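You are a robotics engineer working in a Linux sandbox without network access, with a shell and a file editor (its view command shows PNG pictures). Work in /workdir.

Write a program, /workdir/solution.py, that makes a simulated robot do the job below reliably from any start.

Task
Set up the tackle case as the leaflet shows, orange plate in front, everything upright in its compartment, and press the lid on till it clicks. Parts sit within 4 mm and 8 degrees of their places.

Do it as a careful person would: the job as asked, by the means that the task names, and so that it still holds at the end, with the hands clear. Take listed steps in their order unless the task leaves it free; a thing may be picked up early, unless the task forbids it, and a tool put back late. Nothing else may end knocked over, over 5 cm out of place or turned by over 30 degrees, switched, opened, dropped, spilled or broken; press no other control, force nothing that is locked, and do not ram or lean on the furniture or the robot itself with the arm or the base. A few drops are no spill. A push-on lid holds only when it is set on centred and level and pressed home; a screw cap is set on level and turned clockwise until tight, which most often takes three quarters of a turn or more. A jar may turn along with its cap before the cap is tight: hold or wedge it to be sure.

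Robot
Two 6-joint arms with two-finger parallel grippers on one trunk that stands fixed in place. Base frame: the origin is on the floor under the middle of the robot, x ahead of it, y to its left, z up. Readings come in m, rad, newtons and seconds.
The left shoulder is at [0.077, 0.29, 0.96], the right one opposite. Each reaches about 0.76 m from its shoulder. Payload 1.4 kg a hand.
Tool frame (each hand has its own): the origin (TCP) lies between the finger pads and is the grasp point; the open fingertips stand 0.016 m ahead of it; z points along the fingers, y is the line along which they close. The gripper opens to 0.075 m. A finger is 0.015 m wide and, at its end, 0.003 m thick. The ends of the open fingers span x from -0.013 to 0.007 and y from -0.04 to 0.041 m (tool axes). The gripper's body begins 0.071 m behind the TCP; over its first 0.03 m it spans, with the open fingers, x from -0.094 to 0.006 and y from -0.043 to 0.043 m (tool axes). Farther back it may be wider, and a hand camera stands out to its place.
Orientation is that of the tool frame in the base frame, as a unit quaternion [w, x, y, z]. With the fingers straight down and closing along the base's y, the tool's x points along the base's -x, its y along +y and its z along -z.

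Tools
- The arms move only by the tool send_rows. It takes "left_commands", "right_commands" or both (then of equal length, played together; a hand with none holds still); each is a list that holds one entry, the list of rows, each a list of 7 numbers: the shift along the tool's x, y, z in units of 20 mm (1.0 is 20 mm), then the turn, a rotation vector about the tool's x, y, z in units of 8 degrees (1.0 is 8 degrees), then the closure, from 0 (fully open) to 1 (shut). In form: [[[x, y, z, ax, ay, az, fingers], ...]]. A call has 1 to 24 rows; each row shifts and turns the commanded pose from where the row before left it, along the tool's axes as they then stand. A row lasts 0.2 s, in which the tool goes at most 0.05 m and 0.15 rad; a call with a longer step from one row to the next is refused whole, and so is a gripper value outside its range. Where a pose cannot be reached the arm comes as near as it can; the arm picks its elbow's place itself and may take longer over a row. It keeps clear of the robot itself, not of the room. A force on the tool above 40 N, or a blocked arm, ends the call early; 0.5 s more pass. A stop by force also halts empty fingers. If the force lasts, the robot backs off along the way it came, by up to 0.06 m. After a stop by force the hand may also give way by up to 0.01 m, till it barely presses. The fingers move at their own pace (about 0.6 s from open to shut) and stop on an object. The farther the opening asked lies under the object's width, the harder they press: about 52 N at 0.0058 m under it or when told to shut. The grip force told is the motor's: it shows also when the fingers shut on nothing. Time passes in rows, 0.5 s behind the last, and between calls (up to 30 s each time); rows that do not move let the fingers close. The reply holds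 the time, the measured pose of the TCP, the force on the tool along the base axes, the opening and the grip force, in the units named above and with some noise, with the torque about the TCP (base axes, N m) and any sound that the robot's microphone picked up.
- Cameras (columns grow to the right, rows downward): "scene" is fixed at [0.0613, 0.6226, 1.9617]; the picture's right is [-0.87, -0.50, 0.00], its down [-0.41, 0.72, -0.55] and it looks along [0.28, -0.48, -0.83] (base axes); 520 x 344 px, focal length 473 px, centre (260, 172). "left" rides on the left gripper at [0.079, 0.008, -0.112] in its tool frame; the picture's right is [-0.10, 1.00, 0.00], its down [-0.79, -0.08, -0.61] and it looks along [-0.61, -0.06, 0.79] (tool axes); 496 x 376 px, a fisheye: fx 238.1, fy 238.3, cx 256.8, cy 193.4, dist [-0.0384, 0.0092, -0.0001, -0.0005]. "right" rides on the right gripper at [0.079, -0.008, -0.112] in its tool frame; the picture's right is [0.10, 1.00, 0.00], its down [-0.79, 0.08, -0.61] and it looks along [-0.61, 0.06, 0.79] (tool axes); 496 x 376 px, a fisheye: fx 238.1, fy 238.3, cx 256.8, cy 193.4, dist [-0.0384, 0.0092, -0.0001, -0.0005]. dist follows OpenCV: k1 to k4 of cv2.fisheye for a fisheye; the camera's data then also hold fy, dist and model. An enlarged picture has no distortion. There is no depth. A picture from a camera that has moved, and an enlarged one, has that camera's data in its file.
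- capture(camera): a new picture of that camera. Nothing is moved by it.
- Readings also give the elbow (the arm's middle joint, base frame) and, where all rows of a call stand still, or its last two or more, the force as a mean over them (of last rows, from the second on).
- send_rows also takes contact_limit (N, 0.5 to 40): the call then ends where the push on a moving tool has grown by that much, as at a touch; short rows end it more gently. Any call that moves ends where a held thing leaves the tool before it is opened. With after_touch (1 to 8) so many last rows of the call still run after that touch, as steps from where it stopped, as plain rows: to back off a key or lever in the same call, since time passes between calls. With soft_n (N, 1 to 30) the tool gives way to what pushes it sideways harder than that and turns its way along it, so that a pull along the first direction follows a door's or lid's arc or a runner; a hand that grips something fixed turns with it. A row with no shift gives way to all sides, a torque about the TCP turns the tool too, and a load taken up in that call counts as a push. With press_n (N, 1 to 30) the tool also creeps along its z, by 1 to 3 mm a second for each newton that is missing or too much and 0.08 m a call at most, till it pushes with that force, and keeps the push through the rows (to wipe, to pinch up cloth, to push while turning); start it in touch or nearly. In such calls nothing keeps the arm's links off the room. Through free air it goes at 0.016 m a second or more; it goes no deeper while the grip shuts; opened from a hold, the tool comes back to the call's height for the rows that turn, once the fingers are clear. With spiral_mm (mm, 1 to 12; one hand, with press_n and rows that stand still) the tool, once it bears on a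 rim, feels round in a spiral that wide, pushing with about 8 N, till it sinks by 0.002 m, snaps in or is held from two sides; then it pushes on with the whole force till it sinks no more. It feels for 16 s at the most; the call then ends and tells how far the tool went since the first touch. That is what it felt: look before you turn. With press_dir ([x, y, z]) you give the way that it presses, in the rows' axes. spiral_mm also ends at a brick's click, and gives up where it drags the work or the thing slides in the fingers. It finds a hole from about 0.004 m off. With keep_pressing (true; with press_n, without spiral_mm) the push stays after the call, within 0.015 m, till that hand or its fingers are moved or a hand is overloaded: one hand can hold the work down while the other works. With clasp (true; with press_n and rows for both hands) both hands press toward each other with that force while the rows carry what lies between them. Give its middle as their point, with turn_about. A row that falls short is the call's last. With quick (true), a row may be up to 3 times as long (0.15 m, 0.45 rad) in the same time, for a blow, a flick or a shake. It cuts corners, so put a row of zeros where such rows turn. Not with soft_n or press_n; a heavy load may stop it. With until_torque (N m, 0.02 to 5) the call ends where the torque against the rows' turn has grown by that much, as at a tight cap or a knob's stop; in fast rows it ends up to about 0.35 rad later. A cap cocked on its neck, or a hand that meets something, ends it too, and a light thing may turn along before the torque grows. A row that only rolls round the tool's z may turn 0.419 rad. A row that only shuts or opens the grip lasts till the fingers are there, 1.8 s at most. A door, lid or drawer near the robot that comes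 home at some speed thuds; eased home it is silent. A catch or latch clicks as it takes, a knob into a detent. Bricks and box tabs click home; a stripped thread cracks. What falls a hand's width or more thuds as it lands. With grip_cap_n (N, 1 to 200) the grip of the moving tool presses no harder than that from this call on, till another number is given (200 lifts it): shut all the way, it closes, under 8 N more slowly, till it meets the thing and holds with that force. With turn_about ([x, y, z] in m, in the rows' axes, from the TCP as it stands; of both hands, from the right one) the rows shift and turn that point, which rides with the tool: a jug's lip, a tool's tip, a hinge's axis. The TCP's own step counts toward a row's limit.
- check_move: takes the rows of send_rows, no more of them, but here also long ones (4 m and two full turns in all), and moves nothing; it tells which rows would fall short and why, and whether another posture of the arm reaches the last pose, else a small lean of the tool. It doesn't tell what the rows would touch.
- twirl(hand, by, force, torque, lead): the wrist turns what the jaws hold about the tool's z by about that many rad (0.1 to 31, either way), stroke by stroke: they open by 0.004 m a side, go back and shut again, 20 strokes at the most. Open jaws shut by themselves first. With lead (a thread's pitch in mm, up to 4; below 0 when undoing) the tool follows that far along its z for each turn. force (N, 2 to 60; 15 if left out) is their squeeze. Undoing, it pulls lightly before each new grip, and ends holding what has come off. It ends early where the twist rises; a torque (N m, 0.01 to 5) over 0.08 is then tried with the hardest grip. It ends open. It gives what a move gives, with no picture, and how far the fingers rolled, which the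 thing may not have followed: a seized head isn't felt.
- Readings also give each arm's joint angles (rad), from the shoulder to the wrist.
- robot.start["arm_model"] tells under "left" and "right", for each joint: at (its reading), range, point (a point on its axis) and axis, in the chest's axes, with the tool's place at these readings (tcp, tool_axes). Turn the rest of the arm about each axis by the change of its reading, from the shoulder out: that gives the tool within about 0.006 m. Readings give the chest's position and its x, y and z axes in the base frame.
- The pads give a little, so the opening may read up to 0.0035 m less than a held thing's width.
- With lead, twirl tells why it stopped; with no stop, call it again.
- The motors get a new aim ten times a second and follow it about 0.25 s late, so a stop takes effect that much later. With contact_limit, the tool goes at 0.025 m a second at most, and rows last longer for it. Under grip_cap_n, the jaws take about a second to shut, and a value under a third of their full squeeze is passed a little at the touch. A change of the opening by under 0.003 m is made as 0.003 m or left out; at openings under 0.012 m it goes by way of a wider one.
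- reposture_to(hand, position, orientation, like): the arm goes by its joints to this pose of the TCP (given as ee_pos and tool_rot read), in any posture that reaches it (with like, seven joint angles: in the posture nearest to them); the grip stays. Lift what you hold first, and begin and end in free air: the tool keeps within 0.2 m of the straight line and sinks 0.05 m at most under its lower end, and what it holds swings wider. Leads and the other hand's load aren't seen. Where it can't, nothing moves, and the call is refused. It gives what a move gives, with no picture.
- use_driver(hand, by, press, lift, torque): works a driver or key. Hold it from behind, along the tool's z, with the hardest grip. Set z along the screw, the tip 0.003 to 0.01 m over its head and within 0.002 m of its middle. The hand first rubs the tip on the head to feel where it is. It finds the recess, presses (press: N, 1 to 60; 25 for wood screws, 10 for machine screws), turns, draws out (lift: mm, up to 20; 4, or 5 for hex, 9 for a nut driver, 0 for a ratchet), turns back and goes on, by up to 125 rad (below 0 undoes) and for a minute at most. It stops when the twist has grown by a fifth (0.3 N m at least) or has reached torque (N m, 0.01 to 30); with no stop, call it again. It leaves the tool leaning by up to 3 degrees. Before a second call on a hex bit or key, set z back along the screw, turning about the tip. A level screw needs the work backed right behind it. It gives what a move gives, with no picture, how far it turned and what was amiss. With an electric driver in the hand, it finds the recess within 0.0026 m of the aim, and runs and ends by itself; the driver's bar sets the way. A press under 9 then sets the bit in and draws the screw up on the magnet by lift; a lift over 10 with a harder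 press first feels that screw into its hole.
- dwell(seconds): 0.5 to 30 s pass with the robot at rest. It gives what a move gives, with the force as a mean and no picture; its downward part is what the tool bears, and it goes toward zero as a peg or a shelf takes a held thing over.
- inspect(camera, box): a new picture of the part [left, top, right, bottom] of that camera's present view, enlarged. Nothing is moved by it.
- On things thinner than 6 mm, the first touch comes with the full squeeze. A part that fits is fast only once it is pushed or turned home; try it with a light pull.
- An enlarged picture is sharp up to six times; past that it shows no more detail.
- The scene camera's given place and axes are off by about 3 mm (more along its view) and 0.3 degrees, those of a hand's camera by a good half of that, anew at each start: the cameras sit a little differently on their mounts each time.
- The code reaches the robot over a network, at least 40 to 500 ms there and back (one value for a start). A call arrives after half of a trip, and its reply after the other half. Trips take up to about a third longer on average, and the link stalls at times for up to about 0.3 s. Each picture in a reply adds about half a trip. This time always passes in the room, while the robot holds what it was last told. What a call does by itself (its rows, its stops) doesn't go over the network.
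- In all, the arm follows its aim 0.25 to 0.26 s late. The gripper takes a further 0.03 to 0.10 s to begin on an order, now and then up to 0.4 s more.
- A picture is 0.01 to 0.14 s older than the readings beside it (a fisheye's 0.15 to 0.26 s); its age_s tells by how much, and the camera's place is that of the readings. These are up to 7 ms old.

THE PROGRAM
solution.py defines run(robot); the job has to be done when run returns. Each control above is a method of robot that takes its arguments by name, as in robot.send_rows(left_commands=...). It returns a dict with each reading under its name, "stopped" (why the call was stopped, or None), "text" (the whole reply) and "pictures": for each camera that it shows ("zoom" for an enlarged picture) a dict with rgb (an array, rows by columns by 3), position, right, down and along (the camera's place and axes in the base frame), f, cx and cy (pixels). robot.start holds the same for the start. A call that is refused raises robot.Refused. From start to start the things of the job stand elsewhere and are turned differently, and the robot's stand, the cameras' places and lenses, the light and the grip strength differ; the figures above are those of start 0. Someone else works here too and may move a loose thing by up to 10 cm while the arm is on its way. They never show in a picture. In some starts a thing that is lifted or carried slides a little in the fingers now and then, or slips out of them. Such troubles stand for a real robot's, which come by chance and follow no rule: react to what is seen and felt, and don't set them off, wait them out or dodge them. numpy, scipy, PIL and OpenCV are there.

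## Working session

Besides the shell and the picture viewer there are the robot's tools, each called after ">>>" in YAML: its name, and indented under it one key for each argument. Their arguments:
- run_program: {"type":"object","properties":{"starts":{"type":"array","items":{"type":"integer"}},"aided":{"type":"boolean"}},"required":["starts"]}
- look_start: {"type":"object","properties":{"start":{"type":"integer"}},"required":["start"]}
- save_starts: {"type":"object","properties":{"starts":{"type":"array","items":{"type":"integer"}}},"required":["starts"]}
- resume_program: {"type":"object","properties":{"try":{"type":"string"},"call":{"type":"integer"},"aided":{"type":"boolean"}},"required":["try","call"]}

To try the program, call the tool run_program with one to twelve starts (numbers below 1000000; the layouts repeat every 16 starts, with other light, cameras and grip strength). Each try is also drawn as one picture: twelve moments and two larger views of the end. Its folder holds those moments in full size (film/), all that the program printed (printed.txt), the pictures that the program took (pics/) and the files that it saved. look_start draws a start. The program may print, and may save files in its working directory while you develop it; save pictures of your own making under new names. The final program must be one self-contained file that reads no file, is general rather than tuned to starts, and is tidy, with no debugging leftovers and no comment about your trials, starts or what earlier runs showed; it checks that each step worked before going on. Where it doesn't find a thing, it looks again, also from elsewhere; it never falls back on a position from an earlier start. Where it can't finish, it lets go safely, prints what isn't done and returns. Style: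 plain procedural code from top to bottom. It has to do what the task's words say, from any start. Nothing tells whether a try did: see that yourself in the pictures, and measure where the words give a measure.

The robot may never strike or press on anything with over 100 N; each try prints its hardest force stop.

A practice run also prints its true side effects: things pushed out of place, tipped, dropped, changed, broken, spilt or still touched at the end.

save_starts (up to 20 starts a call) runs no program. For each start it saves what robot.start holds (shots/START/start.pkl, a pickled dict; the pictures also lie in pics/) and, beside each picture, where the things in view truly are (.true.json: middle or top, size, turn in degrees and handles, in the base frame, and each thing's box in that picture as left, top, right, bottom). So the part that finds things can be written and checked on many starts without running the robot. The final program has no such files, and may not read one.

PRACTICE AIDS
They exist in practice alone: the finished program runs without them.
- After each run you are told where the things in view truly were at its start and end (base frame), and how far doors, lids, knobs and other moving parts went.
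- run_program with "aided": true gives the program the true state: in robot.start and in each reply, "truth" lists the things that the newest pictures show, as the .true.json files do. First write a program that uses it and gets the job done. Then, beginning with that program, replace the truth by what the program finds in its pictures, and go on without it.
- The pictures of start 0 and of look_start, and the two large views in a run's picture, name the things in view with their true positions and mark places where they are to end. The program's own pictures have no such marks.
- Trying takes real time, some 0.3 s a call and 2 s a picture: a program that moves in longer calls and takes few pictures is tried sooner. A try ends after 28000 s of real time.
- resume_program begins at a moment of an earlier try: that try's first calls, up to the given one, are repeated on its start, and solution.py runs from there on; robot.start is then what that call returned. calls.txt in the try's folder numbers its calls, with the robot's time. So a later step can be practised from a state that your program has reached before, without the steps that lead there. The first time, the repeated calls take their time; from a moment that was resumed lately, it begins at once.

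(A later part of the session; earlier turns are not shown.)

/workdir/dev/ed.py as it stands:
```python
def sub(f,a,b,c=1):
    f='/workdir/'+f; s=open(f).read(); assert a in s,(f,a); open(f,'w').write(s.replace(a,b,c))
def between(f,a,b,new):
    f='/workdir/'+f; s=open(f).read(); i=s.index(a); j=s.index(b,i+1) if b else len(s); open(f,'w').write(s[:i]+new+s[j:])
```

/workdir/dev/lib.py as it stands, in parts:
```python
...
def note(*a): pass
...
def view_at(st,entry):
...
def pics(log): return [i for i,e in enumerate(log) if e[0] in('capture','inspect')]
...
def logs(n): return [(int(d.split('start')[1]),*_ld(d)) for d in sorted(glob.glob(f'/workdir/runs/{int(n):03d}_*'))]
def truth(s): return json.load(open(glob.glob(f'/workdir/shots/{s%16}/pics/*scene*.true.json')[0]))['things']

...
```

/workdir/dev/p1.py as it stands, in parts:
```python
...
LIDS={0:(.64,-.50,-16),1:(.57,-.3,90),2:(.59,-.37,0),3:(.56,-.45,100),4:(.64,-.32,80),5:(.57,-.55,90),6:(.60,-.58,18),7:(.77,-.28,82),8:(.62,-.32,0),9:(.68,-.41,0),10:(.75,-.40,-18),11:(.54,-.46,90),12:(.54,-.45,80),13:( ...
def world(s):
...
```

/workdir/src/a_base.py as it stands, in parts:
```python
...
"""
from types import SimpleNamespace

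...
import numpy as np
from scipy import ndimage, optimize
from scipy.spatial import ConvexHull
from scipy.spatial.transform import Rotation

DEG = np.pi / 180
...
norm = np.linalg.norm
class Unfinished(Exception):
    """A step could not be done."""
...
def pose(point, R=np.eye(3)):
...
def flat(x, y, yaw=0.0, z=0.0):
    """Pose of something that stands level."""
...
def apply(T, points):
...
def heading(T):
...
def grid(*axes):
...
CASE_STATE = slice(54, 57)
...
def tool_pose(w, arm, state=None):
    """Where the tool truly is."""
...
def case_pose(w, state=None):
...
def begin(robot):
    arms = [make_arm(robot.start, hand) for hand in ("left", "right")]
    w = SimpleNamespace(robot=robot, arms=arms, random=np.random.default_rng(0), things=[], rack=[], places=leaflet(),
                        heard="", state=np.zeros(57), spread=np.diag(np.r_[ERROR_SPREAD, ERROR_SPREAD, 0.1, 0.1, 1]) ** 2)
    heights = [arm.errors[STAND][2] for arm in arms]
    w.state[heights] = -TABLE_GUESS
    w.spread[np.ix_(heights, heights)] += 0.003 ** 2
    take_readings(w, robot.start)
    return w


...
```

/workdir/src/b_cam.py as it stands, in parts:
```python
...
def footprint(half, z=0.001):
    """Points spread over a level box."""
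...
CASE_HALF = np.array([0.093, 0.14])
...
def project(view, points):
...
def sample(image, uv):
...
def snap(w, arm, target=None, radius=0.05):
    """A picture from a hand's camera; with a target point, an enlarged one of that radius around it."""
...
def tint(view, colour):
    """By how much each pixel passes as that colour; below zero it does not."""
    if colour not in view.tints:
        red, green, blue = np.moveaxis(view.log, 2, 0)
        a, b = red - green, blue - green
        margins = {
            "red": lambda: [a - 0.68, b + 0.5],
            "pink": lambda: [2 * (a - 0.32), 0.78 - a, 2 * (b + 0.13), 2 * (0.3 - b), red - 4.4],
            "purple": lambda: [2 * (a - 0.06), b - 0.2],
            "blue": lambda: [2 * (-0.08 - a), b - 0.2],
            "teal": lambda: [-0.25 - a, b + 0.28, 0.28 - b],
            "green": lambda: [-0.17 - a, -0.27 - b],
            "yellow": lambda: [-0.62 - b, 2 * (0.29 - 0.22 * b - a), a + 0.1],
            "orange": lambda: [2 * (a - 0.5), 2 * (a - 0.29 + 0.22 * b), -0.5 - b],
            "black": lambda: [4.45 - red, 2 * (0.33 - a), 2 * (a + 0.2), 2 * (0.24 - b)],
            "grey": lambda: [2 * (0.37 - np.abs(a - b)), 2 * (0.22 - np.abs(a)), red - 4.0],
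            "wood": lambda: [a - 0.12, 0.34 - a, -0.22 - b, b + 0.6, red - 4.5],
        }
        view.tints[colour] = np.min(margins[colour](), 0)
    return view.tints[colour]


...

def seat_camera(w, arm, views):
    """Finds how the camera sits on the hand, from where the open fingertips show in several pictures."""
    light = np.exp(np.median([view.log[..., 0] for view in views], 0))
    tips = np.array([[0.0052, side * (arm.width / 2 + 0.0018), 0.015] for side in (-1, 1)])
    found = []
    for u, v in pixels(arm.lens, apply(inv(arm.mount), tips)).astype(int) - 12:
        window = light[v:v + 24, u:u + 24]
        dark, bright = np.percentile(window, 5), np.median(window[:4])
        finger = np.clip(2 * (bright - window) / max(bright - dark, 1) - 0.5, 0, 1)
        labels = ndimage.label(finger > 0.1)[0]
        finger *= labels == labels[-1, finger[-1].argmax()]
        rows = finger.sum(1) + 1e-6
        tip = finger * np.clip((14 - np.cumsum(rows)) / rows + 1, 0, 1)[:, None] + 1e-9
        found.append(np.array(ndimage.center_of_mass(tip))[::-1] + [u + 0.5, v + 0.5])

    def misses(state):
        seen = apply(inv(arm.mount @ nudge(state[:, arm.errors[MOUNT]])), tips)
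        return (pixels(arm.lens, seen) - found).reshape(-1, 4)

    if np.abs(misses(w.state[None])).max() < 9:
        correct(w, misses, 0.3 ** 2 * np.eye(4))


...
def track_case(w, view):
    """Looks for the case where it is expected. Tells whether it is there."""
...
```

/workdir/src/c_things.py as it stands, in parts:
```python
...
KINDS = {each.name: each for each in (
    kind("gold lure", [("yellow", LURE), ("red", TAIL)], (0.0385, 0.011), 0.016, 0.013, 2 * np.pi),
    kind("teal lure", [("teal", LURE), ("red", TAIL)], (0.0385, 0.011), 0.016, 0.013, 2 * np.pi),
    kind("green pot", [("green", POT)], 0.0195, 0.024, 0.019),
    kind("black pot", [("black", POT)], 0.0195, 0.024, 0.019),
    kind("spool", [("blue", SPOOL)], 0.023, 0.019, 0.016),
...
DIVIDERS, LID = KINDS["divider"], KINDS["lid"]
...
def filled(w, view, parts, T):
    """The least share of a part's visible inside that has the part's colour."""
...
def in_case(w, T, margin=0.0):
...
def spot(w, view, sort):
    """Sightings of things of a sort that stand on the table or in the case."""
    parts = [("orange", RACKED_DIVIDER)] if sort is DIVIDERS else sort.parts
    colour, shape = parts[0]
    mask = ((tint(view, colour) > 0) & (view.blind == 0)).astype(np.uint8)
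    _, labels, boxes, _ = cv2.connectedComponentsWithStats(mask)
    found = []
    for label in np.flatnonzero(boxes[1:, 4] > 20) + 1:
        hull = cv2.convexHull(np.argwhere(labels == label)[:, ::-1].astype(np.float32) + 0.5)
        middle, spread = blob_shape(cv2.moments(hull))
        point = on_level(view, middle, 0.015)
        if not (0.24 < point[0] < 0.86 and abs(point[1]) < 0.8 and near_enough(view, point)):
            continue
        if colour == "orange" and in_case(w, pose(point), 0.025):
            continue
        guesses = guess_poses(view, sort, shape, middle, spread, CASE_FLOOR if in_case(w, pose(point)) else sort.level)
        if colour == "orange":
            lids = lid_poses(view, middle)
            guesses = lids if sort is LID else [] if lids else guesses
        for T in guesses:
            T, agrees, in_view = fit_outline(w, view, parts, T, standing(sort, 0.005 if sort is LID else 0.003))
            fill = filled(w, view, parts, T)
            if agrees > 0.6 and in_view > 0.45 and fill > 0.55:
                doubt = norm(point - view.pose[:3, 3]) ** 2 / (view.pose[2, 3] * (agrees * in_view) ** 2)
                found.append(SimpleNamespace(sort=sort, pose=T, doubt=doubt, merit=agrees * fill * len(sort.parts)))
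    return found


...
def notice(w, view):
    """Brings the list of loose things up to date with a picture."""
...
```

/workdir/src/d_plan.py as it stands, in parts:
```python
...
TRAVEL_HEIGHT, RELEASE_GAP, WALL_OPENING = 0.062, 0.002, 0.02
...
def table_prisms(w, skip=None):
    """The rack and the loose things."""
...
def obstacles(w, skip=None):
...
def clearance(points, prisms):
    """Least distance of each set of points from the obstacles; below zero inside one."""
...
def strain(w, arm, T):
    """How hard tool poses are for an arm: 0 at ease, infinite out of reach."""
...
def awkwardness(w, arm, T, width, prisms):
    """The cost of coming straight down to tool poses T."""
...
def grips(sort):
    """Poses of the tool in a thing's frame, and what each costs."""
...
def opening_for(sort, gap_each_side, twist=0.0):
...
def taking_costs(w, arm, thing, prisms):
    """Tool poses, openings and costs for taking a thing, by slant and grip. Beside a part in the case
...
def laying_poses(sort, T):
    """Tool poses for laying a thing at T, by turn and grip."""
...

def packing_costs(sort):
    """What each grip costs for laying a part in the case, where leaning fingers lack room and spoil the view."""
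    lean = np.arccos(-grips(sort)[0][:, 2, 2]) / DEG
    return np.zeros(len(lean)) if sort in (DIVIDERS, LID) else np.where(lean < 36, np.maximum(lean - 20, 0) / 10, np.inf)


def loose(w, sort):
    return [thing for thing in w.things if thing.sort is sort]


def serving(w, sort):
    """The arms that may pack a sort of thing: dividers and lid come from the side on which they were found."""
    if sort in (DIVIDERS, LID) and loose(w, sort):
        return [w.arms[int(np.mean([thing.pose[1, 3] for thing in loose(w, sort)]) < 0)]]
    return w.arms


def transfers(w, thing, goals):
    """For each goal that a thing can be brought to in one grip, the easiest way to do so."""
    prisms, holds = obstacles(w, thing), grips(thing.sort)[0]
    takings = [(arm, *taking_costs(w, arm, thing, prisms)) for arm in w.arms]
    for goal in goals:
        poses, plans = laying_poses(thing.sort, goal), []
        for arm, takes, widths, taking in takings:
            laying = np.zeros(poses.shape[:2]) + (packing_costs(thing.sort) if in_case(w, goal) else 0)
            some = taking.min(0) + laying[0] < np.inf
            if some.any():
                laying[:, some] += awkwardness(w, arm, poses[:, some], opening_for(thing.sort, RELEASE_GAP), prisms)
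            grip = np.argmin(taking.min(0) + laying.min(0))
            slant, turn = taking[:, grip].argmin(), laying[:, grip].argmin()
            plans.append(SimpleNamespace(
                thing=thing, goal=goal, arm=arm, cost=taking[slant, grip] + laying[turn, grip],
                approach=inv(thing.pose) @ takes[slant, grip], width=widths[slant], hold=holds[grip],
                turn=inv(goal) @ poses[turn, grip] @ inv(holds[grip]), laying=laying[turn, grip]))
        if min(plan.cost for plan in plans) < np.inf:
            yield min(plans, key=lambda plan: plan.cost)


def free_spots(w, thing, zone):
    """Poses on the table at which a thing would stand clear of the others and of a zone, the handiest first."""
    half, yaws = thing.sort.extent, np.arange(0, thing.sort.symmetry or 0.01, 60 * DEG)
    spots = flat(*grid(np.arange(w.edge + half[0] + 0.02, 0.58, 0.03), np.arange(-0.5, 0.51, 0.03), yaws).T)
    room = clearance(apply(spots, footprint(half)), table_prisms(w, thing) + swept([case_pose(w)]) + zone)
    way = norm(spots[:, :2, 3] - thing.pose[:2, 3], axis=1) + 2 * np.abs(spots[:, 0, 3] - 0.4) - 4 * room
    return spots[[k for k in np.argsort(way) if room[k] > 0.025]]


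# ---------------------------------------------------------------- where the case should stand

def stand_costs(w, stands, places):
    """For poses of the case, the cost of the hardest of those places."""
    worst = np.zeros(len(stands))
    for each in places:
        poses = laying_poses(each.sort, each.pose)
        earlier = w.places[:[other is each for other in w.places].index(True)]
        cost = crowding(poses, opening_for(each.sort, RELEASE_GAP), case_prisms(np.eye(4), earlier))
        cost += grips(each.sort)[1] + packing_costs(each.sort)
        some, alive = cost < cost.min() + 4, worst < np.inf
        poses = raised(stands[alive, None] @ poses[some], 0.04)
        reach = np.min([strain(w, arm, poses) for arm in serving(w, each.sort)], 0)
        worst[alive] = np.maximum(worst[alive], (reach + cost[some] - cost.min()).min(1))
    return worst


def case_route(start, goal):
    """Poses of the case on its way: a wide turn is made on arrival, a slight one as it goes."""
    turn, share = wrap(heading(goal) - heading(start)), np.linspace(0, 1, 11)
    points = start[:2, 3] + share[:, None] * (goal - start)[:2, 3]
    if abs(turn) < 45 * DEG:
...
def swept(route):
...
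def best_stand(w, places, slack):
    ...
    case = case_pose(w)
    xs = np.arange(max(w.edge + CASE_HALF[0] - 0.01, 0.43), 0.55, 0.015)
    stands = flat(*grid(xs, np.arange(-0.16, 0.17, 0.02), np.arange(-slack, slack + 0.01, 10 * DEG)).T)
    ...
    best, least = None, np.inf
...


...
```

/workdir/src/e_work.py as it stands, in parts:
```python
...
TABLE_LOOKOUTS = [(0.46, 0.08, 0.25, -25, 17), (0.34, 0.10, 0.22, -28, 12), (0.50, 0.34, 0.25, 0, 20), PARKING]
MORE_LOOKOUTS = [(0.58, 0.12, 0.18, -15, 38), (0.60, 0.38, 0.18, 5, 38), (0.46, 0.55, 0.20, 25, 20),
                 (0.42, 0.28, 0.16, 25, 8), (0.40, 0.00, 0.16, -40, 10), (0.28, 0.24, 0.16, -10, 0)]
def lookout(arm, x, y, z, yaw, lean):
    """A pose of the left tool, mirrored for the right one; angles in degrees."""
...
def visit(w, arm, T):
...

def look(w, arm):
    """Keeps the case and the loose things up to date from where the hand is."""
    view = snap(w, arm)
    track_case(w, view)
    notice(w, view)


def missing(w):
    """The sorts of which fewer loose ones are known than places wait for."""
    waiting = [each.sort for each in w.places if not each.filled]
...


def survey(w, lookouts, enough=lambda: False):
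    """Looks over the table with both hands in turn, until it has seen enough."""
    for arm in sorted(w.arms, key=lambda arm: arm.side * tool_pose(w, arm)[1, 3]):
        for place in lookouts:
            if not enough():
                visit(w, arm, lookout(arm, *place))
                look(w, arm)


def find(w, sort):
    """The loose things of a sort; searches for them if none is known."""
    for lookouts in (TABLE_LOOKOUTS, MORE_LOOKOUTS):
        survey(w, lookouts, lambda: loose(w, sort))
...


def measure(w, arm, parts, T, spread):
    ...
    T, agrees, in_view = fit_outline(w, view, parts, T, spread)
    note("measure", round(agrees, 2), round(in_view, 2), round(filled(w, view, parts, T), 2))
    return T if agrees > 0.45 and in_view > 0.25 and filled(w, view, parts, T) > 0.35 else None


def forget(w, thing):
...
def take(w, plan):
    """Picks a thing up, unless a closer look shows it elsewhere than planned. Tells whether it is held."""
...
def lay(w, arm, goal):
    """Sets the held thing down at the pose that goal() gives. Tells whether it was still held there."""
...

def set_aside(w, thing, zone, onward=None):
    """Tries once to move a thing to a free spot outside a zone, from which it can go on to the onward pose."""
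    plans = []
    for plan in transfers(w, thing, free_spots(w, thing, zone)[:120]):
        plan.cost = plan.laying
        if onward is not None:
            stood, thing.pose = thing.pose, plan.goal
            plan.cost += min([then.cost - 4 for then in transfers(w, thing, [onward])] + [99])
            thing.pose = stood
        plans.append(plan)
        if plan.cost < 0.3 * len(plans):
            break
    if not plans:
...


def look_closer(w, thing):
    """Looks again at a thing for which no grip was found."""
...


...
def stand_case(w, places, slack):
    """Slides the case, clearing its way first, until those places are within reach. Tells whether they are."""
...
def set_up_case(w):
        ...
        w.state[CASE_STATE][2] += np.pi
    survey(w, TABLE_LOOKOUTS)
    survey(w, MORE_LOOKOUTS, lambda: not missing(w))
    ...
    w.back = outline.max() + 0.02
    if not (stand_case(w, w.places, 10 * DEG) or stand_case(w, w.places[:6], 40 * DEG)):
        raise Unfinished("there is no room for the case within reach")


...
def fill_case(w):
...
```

View /workdir/v/a.png

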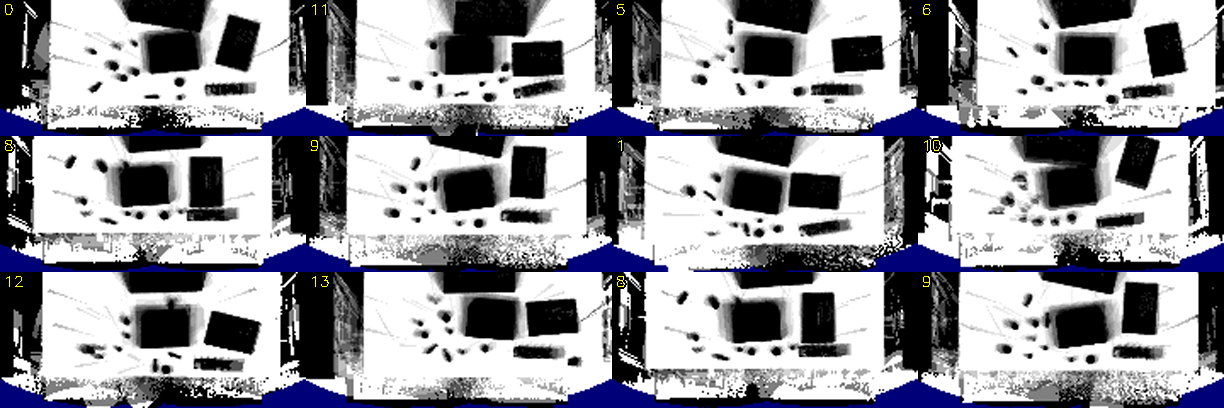

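```bash
cd /workdir; cat > /tmp/e.py <<'EOF'
import sys; sys.path.insert(0,'dev')
from ed import *
sub('src/b_cam.py','''def seat_camera''','''def table_edge(views):
    """How far ahead the table begins: there the colour along its plane turns warm and bright."""
    xs, steps = np.arange(0.2, 0.44, 0.003), []
    points = grid(xs, np.arange(-0.4, 0.41, 0.02), [0]).reshape(len(xs), -1, 3)
    for view in views:
        uv = project(view, points)
        warmth, seen = sample(view.log, uv) @ [2, 0, -1], sample(view.blind, uv) == 0
        steps.append(np.clip(warmth[3:] - warmth[:-3], -0.3, 0.3) * seen[3:] * seen[:-3])
    return xs[np.hstack(steps).sum(1).argmax() + 2]


def seat_camera''')
sub('src/b_cam.py','''"yellow": lambda: [-0.62 - b, 2 * (0.29 - 0.22 * b - a), a + 0.1],''','''"yellow": lambda: [np.maximum(-0.62 - b, np.minimum(-0.3 - b, 3 * (0.1 - a))), 2 * (0.29 - 0.22 * b - a), a + 0.1],''')
EOF
python3 /tmp/e.py; cat > dev/q9.py <<'EOF'
from lib import *
NM={'gold jigging lure':'gold lure','teal jigging lure':'teal lure','green bait pot':'green pot','black bait pot':'black pot','blue line spool':'spool','pink depth weight':'pink weight','purple depth weight':'purple weight'}
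R=[]
for n in sys.argv[1:]:
  for s,st,log in logs(n):
    P=[p for p in pics(log) if log[p][0]=='capture' and 24<p<46]; V=[view_at(st,log[p]) for p in P]
    T=truth(s); print(s,'edge',table_edge([v for w,v in V]).round(3),'nearest',min(t['centre'][0] for t in T[1:]))
    for p,(w,v) in zip(P,V):
        for sort in KINDS.values():
            if sort is LID or 'purple' in sort.name: continue
            for x in spot(w,v,sort):
                d=min(norm(x.pose[:2,3]-t['centre'][:2]) for t in T[1:] if NM.get(t['name'],t['name'])==sort.name); R.append((s,p,sort.name,d,x.merit/len(sort.parts),*x.pose[:2,3]))
for name in KINDS:
    a=np.array([r[3:5] for r in R if r[2]==name]).reshape(-1,2)
    if len(a): print(name,(a[:,0]<.025).sum(),np.percentile(a[a[:,0]<.025,1],[5,20,50]).round(2),'false',np.sort(a[a[:,0]>=.025,1]).round(2)[-12:])
print([(r[0],r[1],r[2],round(r[4],2),round(r[5],2),round(r[6],2)) for r in R if r[3]>.025 and r[4]>.6][:20])
EOF
python3 dev/q9.py 31 33 | sed 's/np.float64//g'
```

```text
0 edge 0.278 nearest 0.326
11 edge 0.287 nearest 0.316
5 edge 0.275 nearest 0.308
6 edge 0.281 nearest 0.31
8 edge 0.332 nearest 0.387
9 edge 0.32 nearest 0.384
1 edge 0.263 nearest 0.337
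10 edge 0.32 nearest 0.38
12 edge 0.284 nearest 0.318
13 edge 0.281 nearest 0.365
8 edge 0.332 nearest 0.387
9 edge 0.32 nearest 0.384
gold lure 54 [0.63 0.82 0.89] false []
teal lure 63 [0.69 0.84 0.96] false []
green pot 85 [0.71 0.86 1.  ] false []
black pot 81 [0.82 0.99 1.  ] false [0.49 0.52 0.53 0.56 0.56 0.56 0.57 0.58 0.58 0.59 0.6  0.64]
spool 146 [0.77 0.89 0.96] false []
red bobber 72 [0.65 0.95 1.  ] false []
yellow bobber 77 [0.86 0.93 0.98] false [0.65 0.67 0.71 0.72 0.73 0.73 0.77 0.77 0.77 0.79 0.81 0.86]
pink weight 85 [0.84 0.88 0.93] false []
divider 149 [0.72 0.87 0.95] false []
[(0, 26, 'yellow bobber', (0.73), (0.37), (0.3)), (0, 28, 'yellow bobber', (0.61), (0.37), (0.3)), (0, 30, 'yellow bobber', (0.71), (0.38), (0.31)), (11, 30, 'yellow bobber', (0.65), (0.34), (-0.03)), (6, 30, 'yellow bobber', (0.67), (0.58), (0.32)), (6, 40, 'yellow bobber', (0.63), (0.58), (0.33)), (8, 28, 'yellow bobber', (0.73), (0.72), (0.44)), (8, 30, 'yellow bobber', (0.81), (0.72), (0.46)), (9, 32, 'yellow bobber', (0.61), (0.71), (0.22)), (9, 40, 'yellow bobber', (0.62), (0.71), (0.24)), (1, 37, 'yellow bobber', (0.77), (0.51), (0.3)), (13, 32, 'yellow bobber', (0.86), (0.43), (0.16)), (8, 28, 'yellow bobber', (0.79), (0.71), (0.44)), (8, 30, 'yellow bobber', (0.77), (0.72), (0.46)), (8, 38, 'yellow bobber', (0.77), (0.7), (0.46)), (9, 30, 'black pot', (0.64), (0.54), (0.07)), (9, 34, 'black pot', (0.6), (0.54), (0.07)), (9, 38, 'yellow bobber', (0.64), (0.71), (0.23)), (9, 40, 'yellow bobber', (0.72), (0.71), (0.24))]
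```

```bash
cd /workdir; python3 dev/q3.py 33 13 926 950 | grep -v -e capt -e insp | cut -c1-112; python3 dev/sh2.py 33 0.8 3 13:926 13:929 13:941
```

```text
927 send R q [ 0.17  0.59  1.72  0.71 -0.74 -1.34] aim-q [ -2  23  -2 -30 -27   0] tcp [ 445 -147   94] F [-1  0
928 send R q [ 0.17  0.6   1.73  0.68 -0.74 -1.34] aim-q [ -4  12 -16   0 -23   1] tcp [ 445 -147   87] F [-4  0
930 send R q [ 0.18  0.61  1.73  0.67 -0.75 -1.34] aim-q [ -2  22  -1 -30 -22   0] tcp [ 445 -145   86] F [-1  0
931 send R q [ 0.17  0.62  1.75  0.65 -0.75 -1.34] aim-q [ -2  35 -22 -17 -13   0] tcp [ 446 -145   81] F [ 0 -1
932 send R q [ 0.18  0.63  1.75  0.63 -0.75 -1.34] aim-q [ -2  27   2 -33 -13   0] tcp [ 447 -144   75] F [-3  0
933 send R q [ 0.18  0.63  1.75  0.63 -0.75 -1.34] aim-q [ -2  47  12 -62 -13   0] tcp [ 447 -144   74] F [2 0 4
934 send R q [ 0.17  0.64  1.75  0.62 -0.76 -1.33] aim-q [ -1  46   6 -51  -6  -2] tcp [ 447 -143   73] F [ 0 -1
935 send R q [ 0.17  0.65  1.76  0.59 -0.79 -1.32] aim-q [0 0 0 0 0 0] tcp [ 448 -140   71] F [-3 -4 15] w 13.8 
936 send R q [ 0.15  0.67  1.77  0.51 -0.88 -1.31] aim-q [  -3 -101  -89  155  -13    0] tcp [ 456 -133   71] F 
937 send R q [ 0.18  0.66  1.75  0.54 -0.85 -1.3 ] aim-q [0 0 0 0 0 0] tcp [ 455 -126   75] F [1 0 1] w 13.6 rig
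938 repo R q [ 0.18  0.66  1.74  0.54 -0.86 -1.3 ] aim-q [-18 -87 -51 166  96 -53] tcp [ 455 -125   76] F [0 0 0
939 send R q [ 0.17  0.6   1.71  0.7  -0.76 -1.34] aim-q [ -7 -19 -18   6  -5  -6] tcp [ 448 -144   97] F [ 0  0
942 send R q [ 0.17  0.58  1.75  0.64 -0.75 -1.3 ] aim-q [-11  29   1 -21 -12  -1] tcp [ 448 -147   95] F [ 4  1
943 send R q [ 0.16  0.59  1.75  0.63 -0.76 -1.3 ] aim-q [ -6  21  -1  -7 -10   0] tcp [ 450 -148   92] F [-1  1
945 send R q [ 0.16  0.59  1.76  0.61 -0.77 -1.3 ] aim-q [  9  40  11 -17  14  -1] tcp [ 451 -146   89] F [ 1 -2
946 send R q [ 0.17  0.61  1.77  0.59 -0.79 -1.3 ] aim-q [-1 45  9  4 38 -1] tcp [ 451 -142   84] F [-1 -1  3] w
947 send R q [ 0.16  0.63  1.77  0.58 -0.8  -1.3 ] aim-q [ -1  40  25 -29  49  -1] tcp [ 450 -141   79] F [0 0 4
948 send R q [ 0.16  0.64  1.77  0.57 -0.81 -1.3 ] aim-q [ -1  47  31 -53  62  -1] tcp [ 448 -139   73] F [ 0 -1
949 send R q [ 0.16  0.64  1.78  0.55 -0.82 -1.29] aim-q [ -1 -62 -52 107  -3  -2] tcp [ 448 -139   73] F [ 3 -4
950 send R q [ 0.16  0.59  1.75  0.65 -0.82 -1.29] aim-q [ 10 -15  10 -11  74 -18] tcp [ 444 -139   96] F [ 0  0
```

View /workdir/v/a.png

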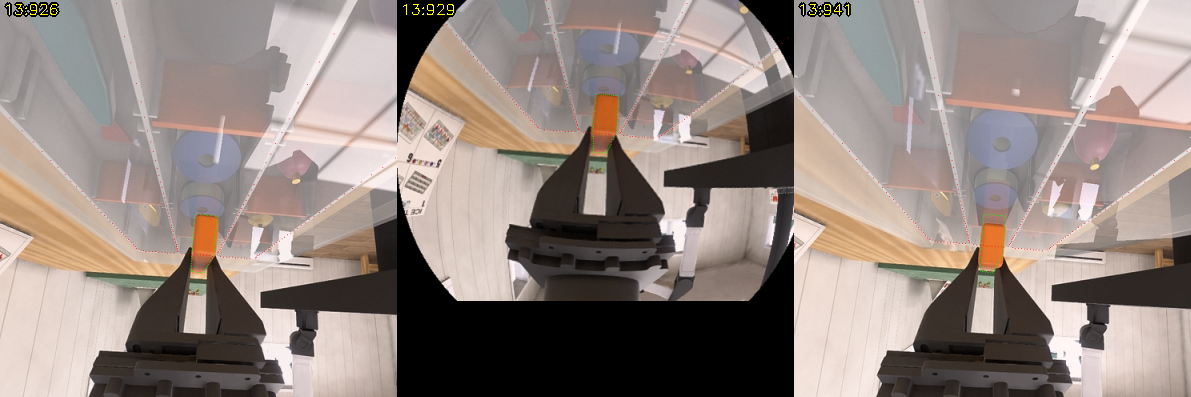

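```bash
cd /workdir; cat > /tmp/e.py <<'EOF'
import sys; sys.path.insert(0,'dev')
from ed import *
# detection
sub('src/c_things.py','if not (0.24 < point[0] < 0.86','if not (w.edge < point[0] < 0.86')
sub('src/c_things.py','if agrees > 0.6 and in_view > 0.45 and fill > 0.55:','if agrees > 0.6 and in_view > 0.45 and agrees * fill > (0.72 if colour == "black" else 0.42):')
sub('src/a_base.py','heard="", state','heard="", edge=0.24, state')
between('src/e_work.py','def look(w','def missing','''def look(w, arm):
    """Keeps the case and the loose things up to date from where the hand is. Returns the picture."""
    view = snap(w, arm)
    track_case(w, view)
    notice(w, view)
    return view


''')
between('src/e_work.py','def survey','def find(w','''def survey(w, lookouts, enough=lambda: False):
    """Looks over the table with both hands in turn, until it has seen enough. Returns the pictures."""
    views = []
    for arm in sorted(w.arms, key=lambda arm: arm.side * tool_pose(w, arm)[1, 3]):
        for place in lookouts:
            if not enough():
                visit(w, arm, lookout(arm, *place))
                views.append(look(w, arm))
    return views


''')
sub('src/e_work.py','''    note("measure", round(agrees, 2), round(in_view, 2), round(filled(w, view, parts, T), 2))
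    return T if agrees > 0.45 and in_view > 0.25 and filled(w, view, parts, T) > 0.35 else None''','''    fill = filled(w, view, parts, T)
    note("measure", round(agrees, 2), round(in_view, 2), round(fill, 2))
    return T if agrees > 0.45 and in_view > 0.25 and fill > 0.1 and agrees + fill > 0.9 else None''')
between('src/e_work.py','''    survey(w, TABLE_LOOKOUTS)''','''    if not (stand_case''','''    w.edge = table_edge(survey(w, TABLE_LOOKOUTS))
    w.things = [thing for thing in w.things if thing.pose[0, 3] > w.edge]
    survey(w, MORE_LOOKOUTS, lambda: not missing(w))
    note("missing", [sort.name for sort in missing(w)], len(w.things), len(w.rack), w.edge)
    w.back = apply(case_pose(w), footprint(CASE_HALF))[:, 0].max() + 0.02
''')
# planning
between('src/d_plan.py','def packing_costs','def loose','''def packing_costs(sort):
    """What each grip costs for laying a part in the case, where leaning fingers lack room and spoil the view."""
    lean = np.arccos(-grips(sort)[0][:, 2, 2]) / DEG
    steepest = {"divider": 90, "lid": 26}.get(sort.name, 36)
    return np.where(lean < steepest, np.maximum(lean - 20, 0) / 10 * (sort is not DIVIDERS), np.inf)


def laying_costs(w, arm, sort, goal, prisms, some):
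    """The costs of laying a thing at a goal, by turn and grip; only some grips are weighed."""
    poses = laying_poses(sort, goal)
    costs = np.zeros(poses.shape[:2]) + np.where(some, packing_costs(sort) if in_case(w, goal) else 0, np.inf)
    some = costs[0] < np.inf
    if some.any():
        costs[:, some] += awkwardness(w, arm, poses[:, some], opening_for(sort, RELEASE_GAP), prisms)
    return costs


''')
between('src/d_plan.py','''            laying = np.zeros(poses.shape[:2]) + (packing''','''            grip = np.argmin''','''            laying = laying_costs(w, arm, thing.sort, goal, prisms, taking.min(0) < np.inf)
''')
between('src/d_plan.py','def free_spots','# ---------------------------------------------------------------- where','''def free_spots(w, thing, zone):
    """Poses on the table at which a thing would stand clear of the others and of a zone, and what each costs."""
    half, yaws = thing.sort.extent, np.arange(0, thing.sort.symmetry or 0.01, 45 * DEG)
    spots = flat(*grid(np.arange(0.3, 0.68, 0.03), np.arange(-0.57, 0.48, 0.03), yaws).T)
    points = apply(spots, footprint(half))
    room = clearance(points, table_prisms(w, thing) + swept([case_pose(w)]) + zone)
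    costs = 3 * norm(spots[:, :2, 3] - thing.pose[:2, 3], axis=1) + 6 * np.abs(spots[:, 0, 3] - 0.4) - 20 * room
    free = (room > (0.012 if thing.sort is LID else 0.025)) & (points[..., 0].min(1) > w.edge + 0.025)
    free &= (points[..., 0].max(1) < w.back - 0.03) | (thing.sort is LID) & (points[..., 1].max(1) < w.beside)
    return spots[free], costs[free]


def detour(w, thing, zone, onward):
    """The best way to move a thing to a free spot outside a zone, from which it could go on to the onward pose."""
    sort, prisms, (spots, costs) = thing.sort, obstacles(w, thing), free_spots(w, thing, zone)
    if not len(spots):
        return None
    poses = laying_poses(sort, spots[:, None, None])
    reach = np.array([strain(w, arm, poses).min(1) for arm in w.arms]) + grips(sort)[1]
    taking = np.array([taking_costs(w, arm, thing, prisms)[2].min(0) for arm in w.arms])
    if onward is not None:
        laying = np.array([laying_costs(w, arm, sort, onward, prisms, True).min(0) for arm in w.arms])
        costs += np.minimum((reach + laying[:, None]).min((0, 2)), 30 + 50 * norm(spots[:, :2, 3] - onward[:2, 3], axis=1))
    ranks = costs + (reach + taking[:, None]).min((0, 2))
    order = [k for k in np.argsort(ranks)[:40] if ranks[k] < np.inf]
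    plans = list(islice(transfers(w, thing, spots[order]), 8))
    return min(plans, key=lambda plan: plan.cost + costs[np.all(spots == plan.goal, (1, 2))][0], default=None)


''')
sub('src/a_base.py','from types import','from itertools import islice\nfrom types import')
sub('src/a_base.py','from scipy import ndimage, optimize\nfrom scipy.spatial import ConvexHull\n','from scipy import ndimage\n')
sub('src/d_plan.py',''', laying=laying[turn, grip]))''','''))''')
sub('src/d_plan.py','''    free &= (points[..., 0].max(1) < w.back - 0.03) | (thing.sort is LID) & (points[..., 1].max(1) < w.beside)\n''','''    free &= points[..., 0].max(1) < w.back - 0.03\n''')
sub('src/d_plan.py','max(w.edge + CASE_HALF[0] - 0.01, 0.43)','max(w.edge + CASE_HALF[0] + 0.01, 0.43)')
between('src/e_work.py','def set_aside','def look_closer','''def set_aside(w, thing, zone, onward=None):
    """Tries once to move a thing to a free spot outside a zone, from which it can go on to the onward pose."""
    plan = detour(w, thing, zone, onward)
    note("aside", thing.sort.name, thing.pose[:2, 3], plan and (plan.arm.hand, plan.goal[:2, 3].round(3), round(plan.cost, 1)))
    if plan is None:
        look_closer(w, thing)
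    elif take(w, plan):
        lay(w, plan.arm, lambda: plan.goal @ plan.turn)
        look(w, plan.arm)


''')
EOF
python3 /tmp/e.py; grep -n "optimize\.\|ConvexHull" src/*.py dev/lib.py dev/hooks.py; cat > dev/dry.py <<'EOF'
import os; os.environ['OMP_NUM_THREADS']=os.environ['OPENBLAS_NUM_THREADS']='1'
import lib
from lib import *
from p1 import world,LIDS
G=vars(lib); OUT=[]
def f2(T): return '(%d,%d,%d)'%(T[0,3]*100,T[1,3]*100,heading(T)/DEG)
def _take(w,plan):
    forget(w,plan.thing); plan.arm.held=SimpleNamespace(sort=plan.thing.sort); w.plan=plan; return True
def _lay(w,arm,goal):
    p=w.plan; ins=in_case(w,p.goal); lean=np.arccos(-p.hold[2,2])/DEG
    if not ins: w.things.append(SimpleNamespace(sort=p.thing.sort,pose=p.goal)); OUT.append(f'{p.thing.sort.name}:{arm.hand[0]}{f2(p.thing.pose)}>{f2(p.goal)}[{p.cost:.0f}]')
    elif p.cost>7 or p.thing.sort is LID: OUT.append(f'{p.thing.sort.name}:{arm.hand[0]}[{p.cost:.0f},{lean:.0f}]')
    arm.held=None; return True
def _slide(w,s): w.state[CASE_STATE]=*s.route[-1][:2,3],heading(s.route[-1]); OUT.append('CASE'+f2(s.route[-1]))
def _closer(w,t): raise Unfinished('no grip for '+t.sort.name)
G.update(take=_take,lay=_lay,slide_case=_slide,look=lambda *a:None,look_closer=_closer,in_place=lambda *a:True,seated=lambda *a:True,checkpoint=lambda w:None,
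  slot_in=lambda w,p,t:_lay(w,p.arm,0),press_on=lambda w,p,t:_lay(w,p.arm,0),find=lambda w,s:loose(w,s))
EDGE={0:.278,11:.287,5:.275,6:.281,8:.332,9:.32,1:.263,10:.32,12:.284,13:.281}
def dry(s):
    w=world(s); w.edge=EDGE.get(s,w.edge); OUT.clear(); t0=time.time()
    if not loose(w,KINDS['purple weight']): w.things.append(SimpleNamespace(sort=KINDS['purple weight'],pose=flat(.6,.48)))
    try:
        if not (stand_case(w,w.places,10*DEG) or stand_case(w,w.places[:6],40*DEG)): raise Unfinished('no stand')
        fill_case(w)
    except Unfinished as e: OUT.append('FAIL '+str(e))
    return f'{s} {time.time()-t0:.0f}s '+' '.join(OUT)
if __name__=='__main__':
    from multiprocessing import Pool
    for r in Pool(2).imap(dry,list(map(int,sys.argv[1:])) or range(16)): print(r,flush=True)
EOF
time python3 dev/dry.py 1 10 13 4
```

```text
1 68s pink weight:l(41,2,9)>(41,27,0)[0] spool:l(34,3,-170)>(38,39,0)[0] green pot:r(36,-7,54)>(38,-50,0)[0] teal lure:r(36,10,16)>(30,9,90)[0] red bobber:l(38,16,-113)>(35,21,0)[0] CASE(44,1,0) teal lure:r[12,20] lid:r[0,20]
10 62s black pot:l(39,7,-172)>(38,30,0)[0] spool:r(41,-1,86)>(38,-47,0)[0] green pot:l(39,17,57)>(38,21,0)[0] CASE(46,0,0) teal lure:l(64,28,-85)>(47,-17,0)[13] teal lure:r[9,10] lid:r(75,-40,-18)>(50,-53,0)[3] lid:r[0,15]
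13 82s red bobber:l(42,-3,126)>(38,27,0)[0] green pot:r(44,-16,-62)>(32,15,0)[0] CASE(46,-14,9) CASE(46,-14,0) gold lure:l(43,15,131)>(38,12,-135)[0] spool:l(62,6,-9)>(41,9,0)[1] black pot:l(52,19,-5)>(38,12,0)[0] yellow bobber:l(71,12,-49)>(41,9,0)[2] purple weight:l(60,48,0)>(38,15,0)[0] lid:r(60,-75,90)>(56,-47,90)[7] lid:r[1,15]
4 46s spool:r(43,-9,62)>(44,-50,0)[0] CASE(49,0,0) gold lure:l(69,25,73)>(44,45,45)[11] teal lure:l(47,36,-129)>(53,18,180)[0] teal lure:l(53,18,180)>(53,18,180)[0] teal lure:l(53,18,180)>(53,18,180)[0] teal lure:l(53,18,180)>(53,18,180)[0] teal lure:l(53,18,180)>(53,18,180)[0] teal lure:l(53,18,180)>(53,18,180)[0] teal lure:l(53,18,180)>(53,18,180)[0] teal lure:l(53,18,180)>(53,18,180)[0] teal lure:l(53,18,180)>(53,18,180)[0] teal lure:l(53,18,180)>(53,18,180)[0] FAIL the teal lure could not be put in its place
real	2m25.054s
user	4m12.863s
sys	0m3.250s
```

```bash
cd /workdir; wc -l src/*; ls dev
```

```text
  351 src/a_base.py
  312 src/b_cam.py
  260 src/c_things.py
  303 src/d_plan.py
  528 src/e_work.py
 1754 total
a1.py
a2.py
a3.py
base.py
cam.py
d1.py
dry.py
ds.py
e2.py
e3.py
e4.py
e5.py
e6.py
ed.py
ev.py
f1.py
f2.py
f3.py
f4.py
f5.py
f6.py
f7.py
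fit1.py
fit2.py
fit3.py
fit4.py
fs.py
fs2.py
g1.py
g2.py
g3.py
hooks.py
k1.py
k2.py
kin.pkl
kin.py
last.py
lay.py
lib.py
m0.py
m1.py
mk.sh
mont.py
p1.py
p2.py
p3.py
p4.py
poses0.pkl
q1.py
q2.py
q3.py
q4.py
q5.py
q6.py
q7.py
q8.py
q9.py
r1.py
sh2.py
show.py
t.py
t2.py
tm.py
x1.py
x2.py
x3.py
x4.py
x5.py
x6.py
x7.py
x8.py
x9.py
```

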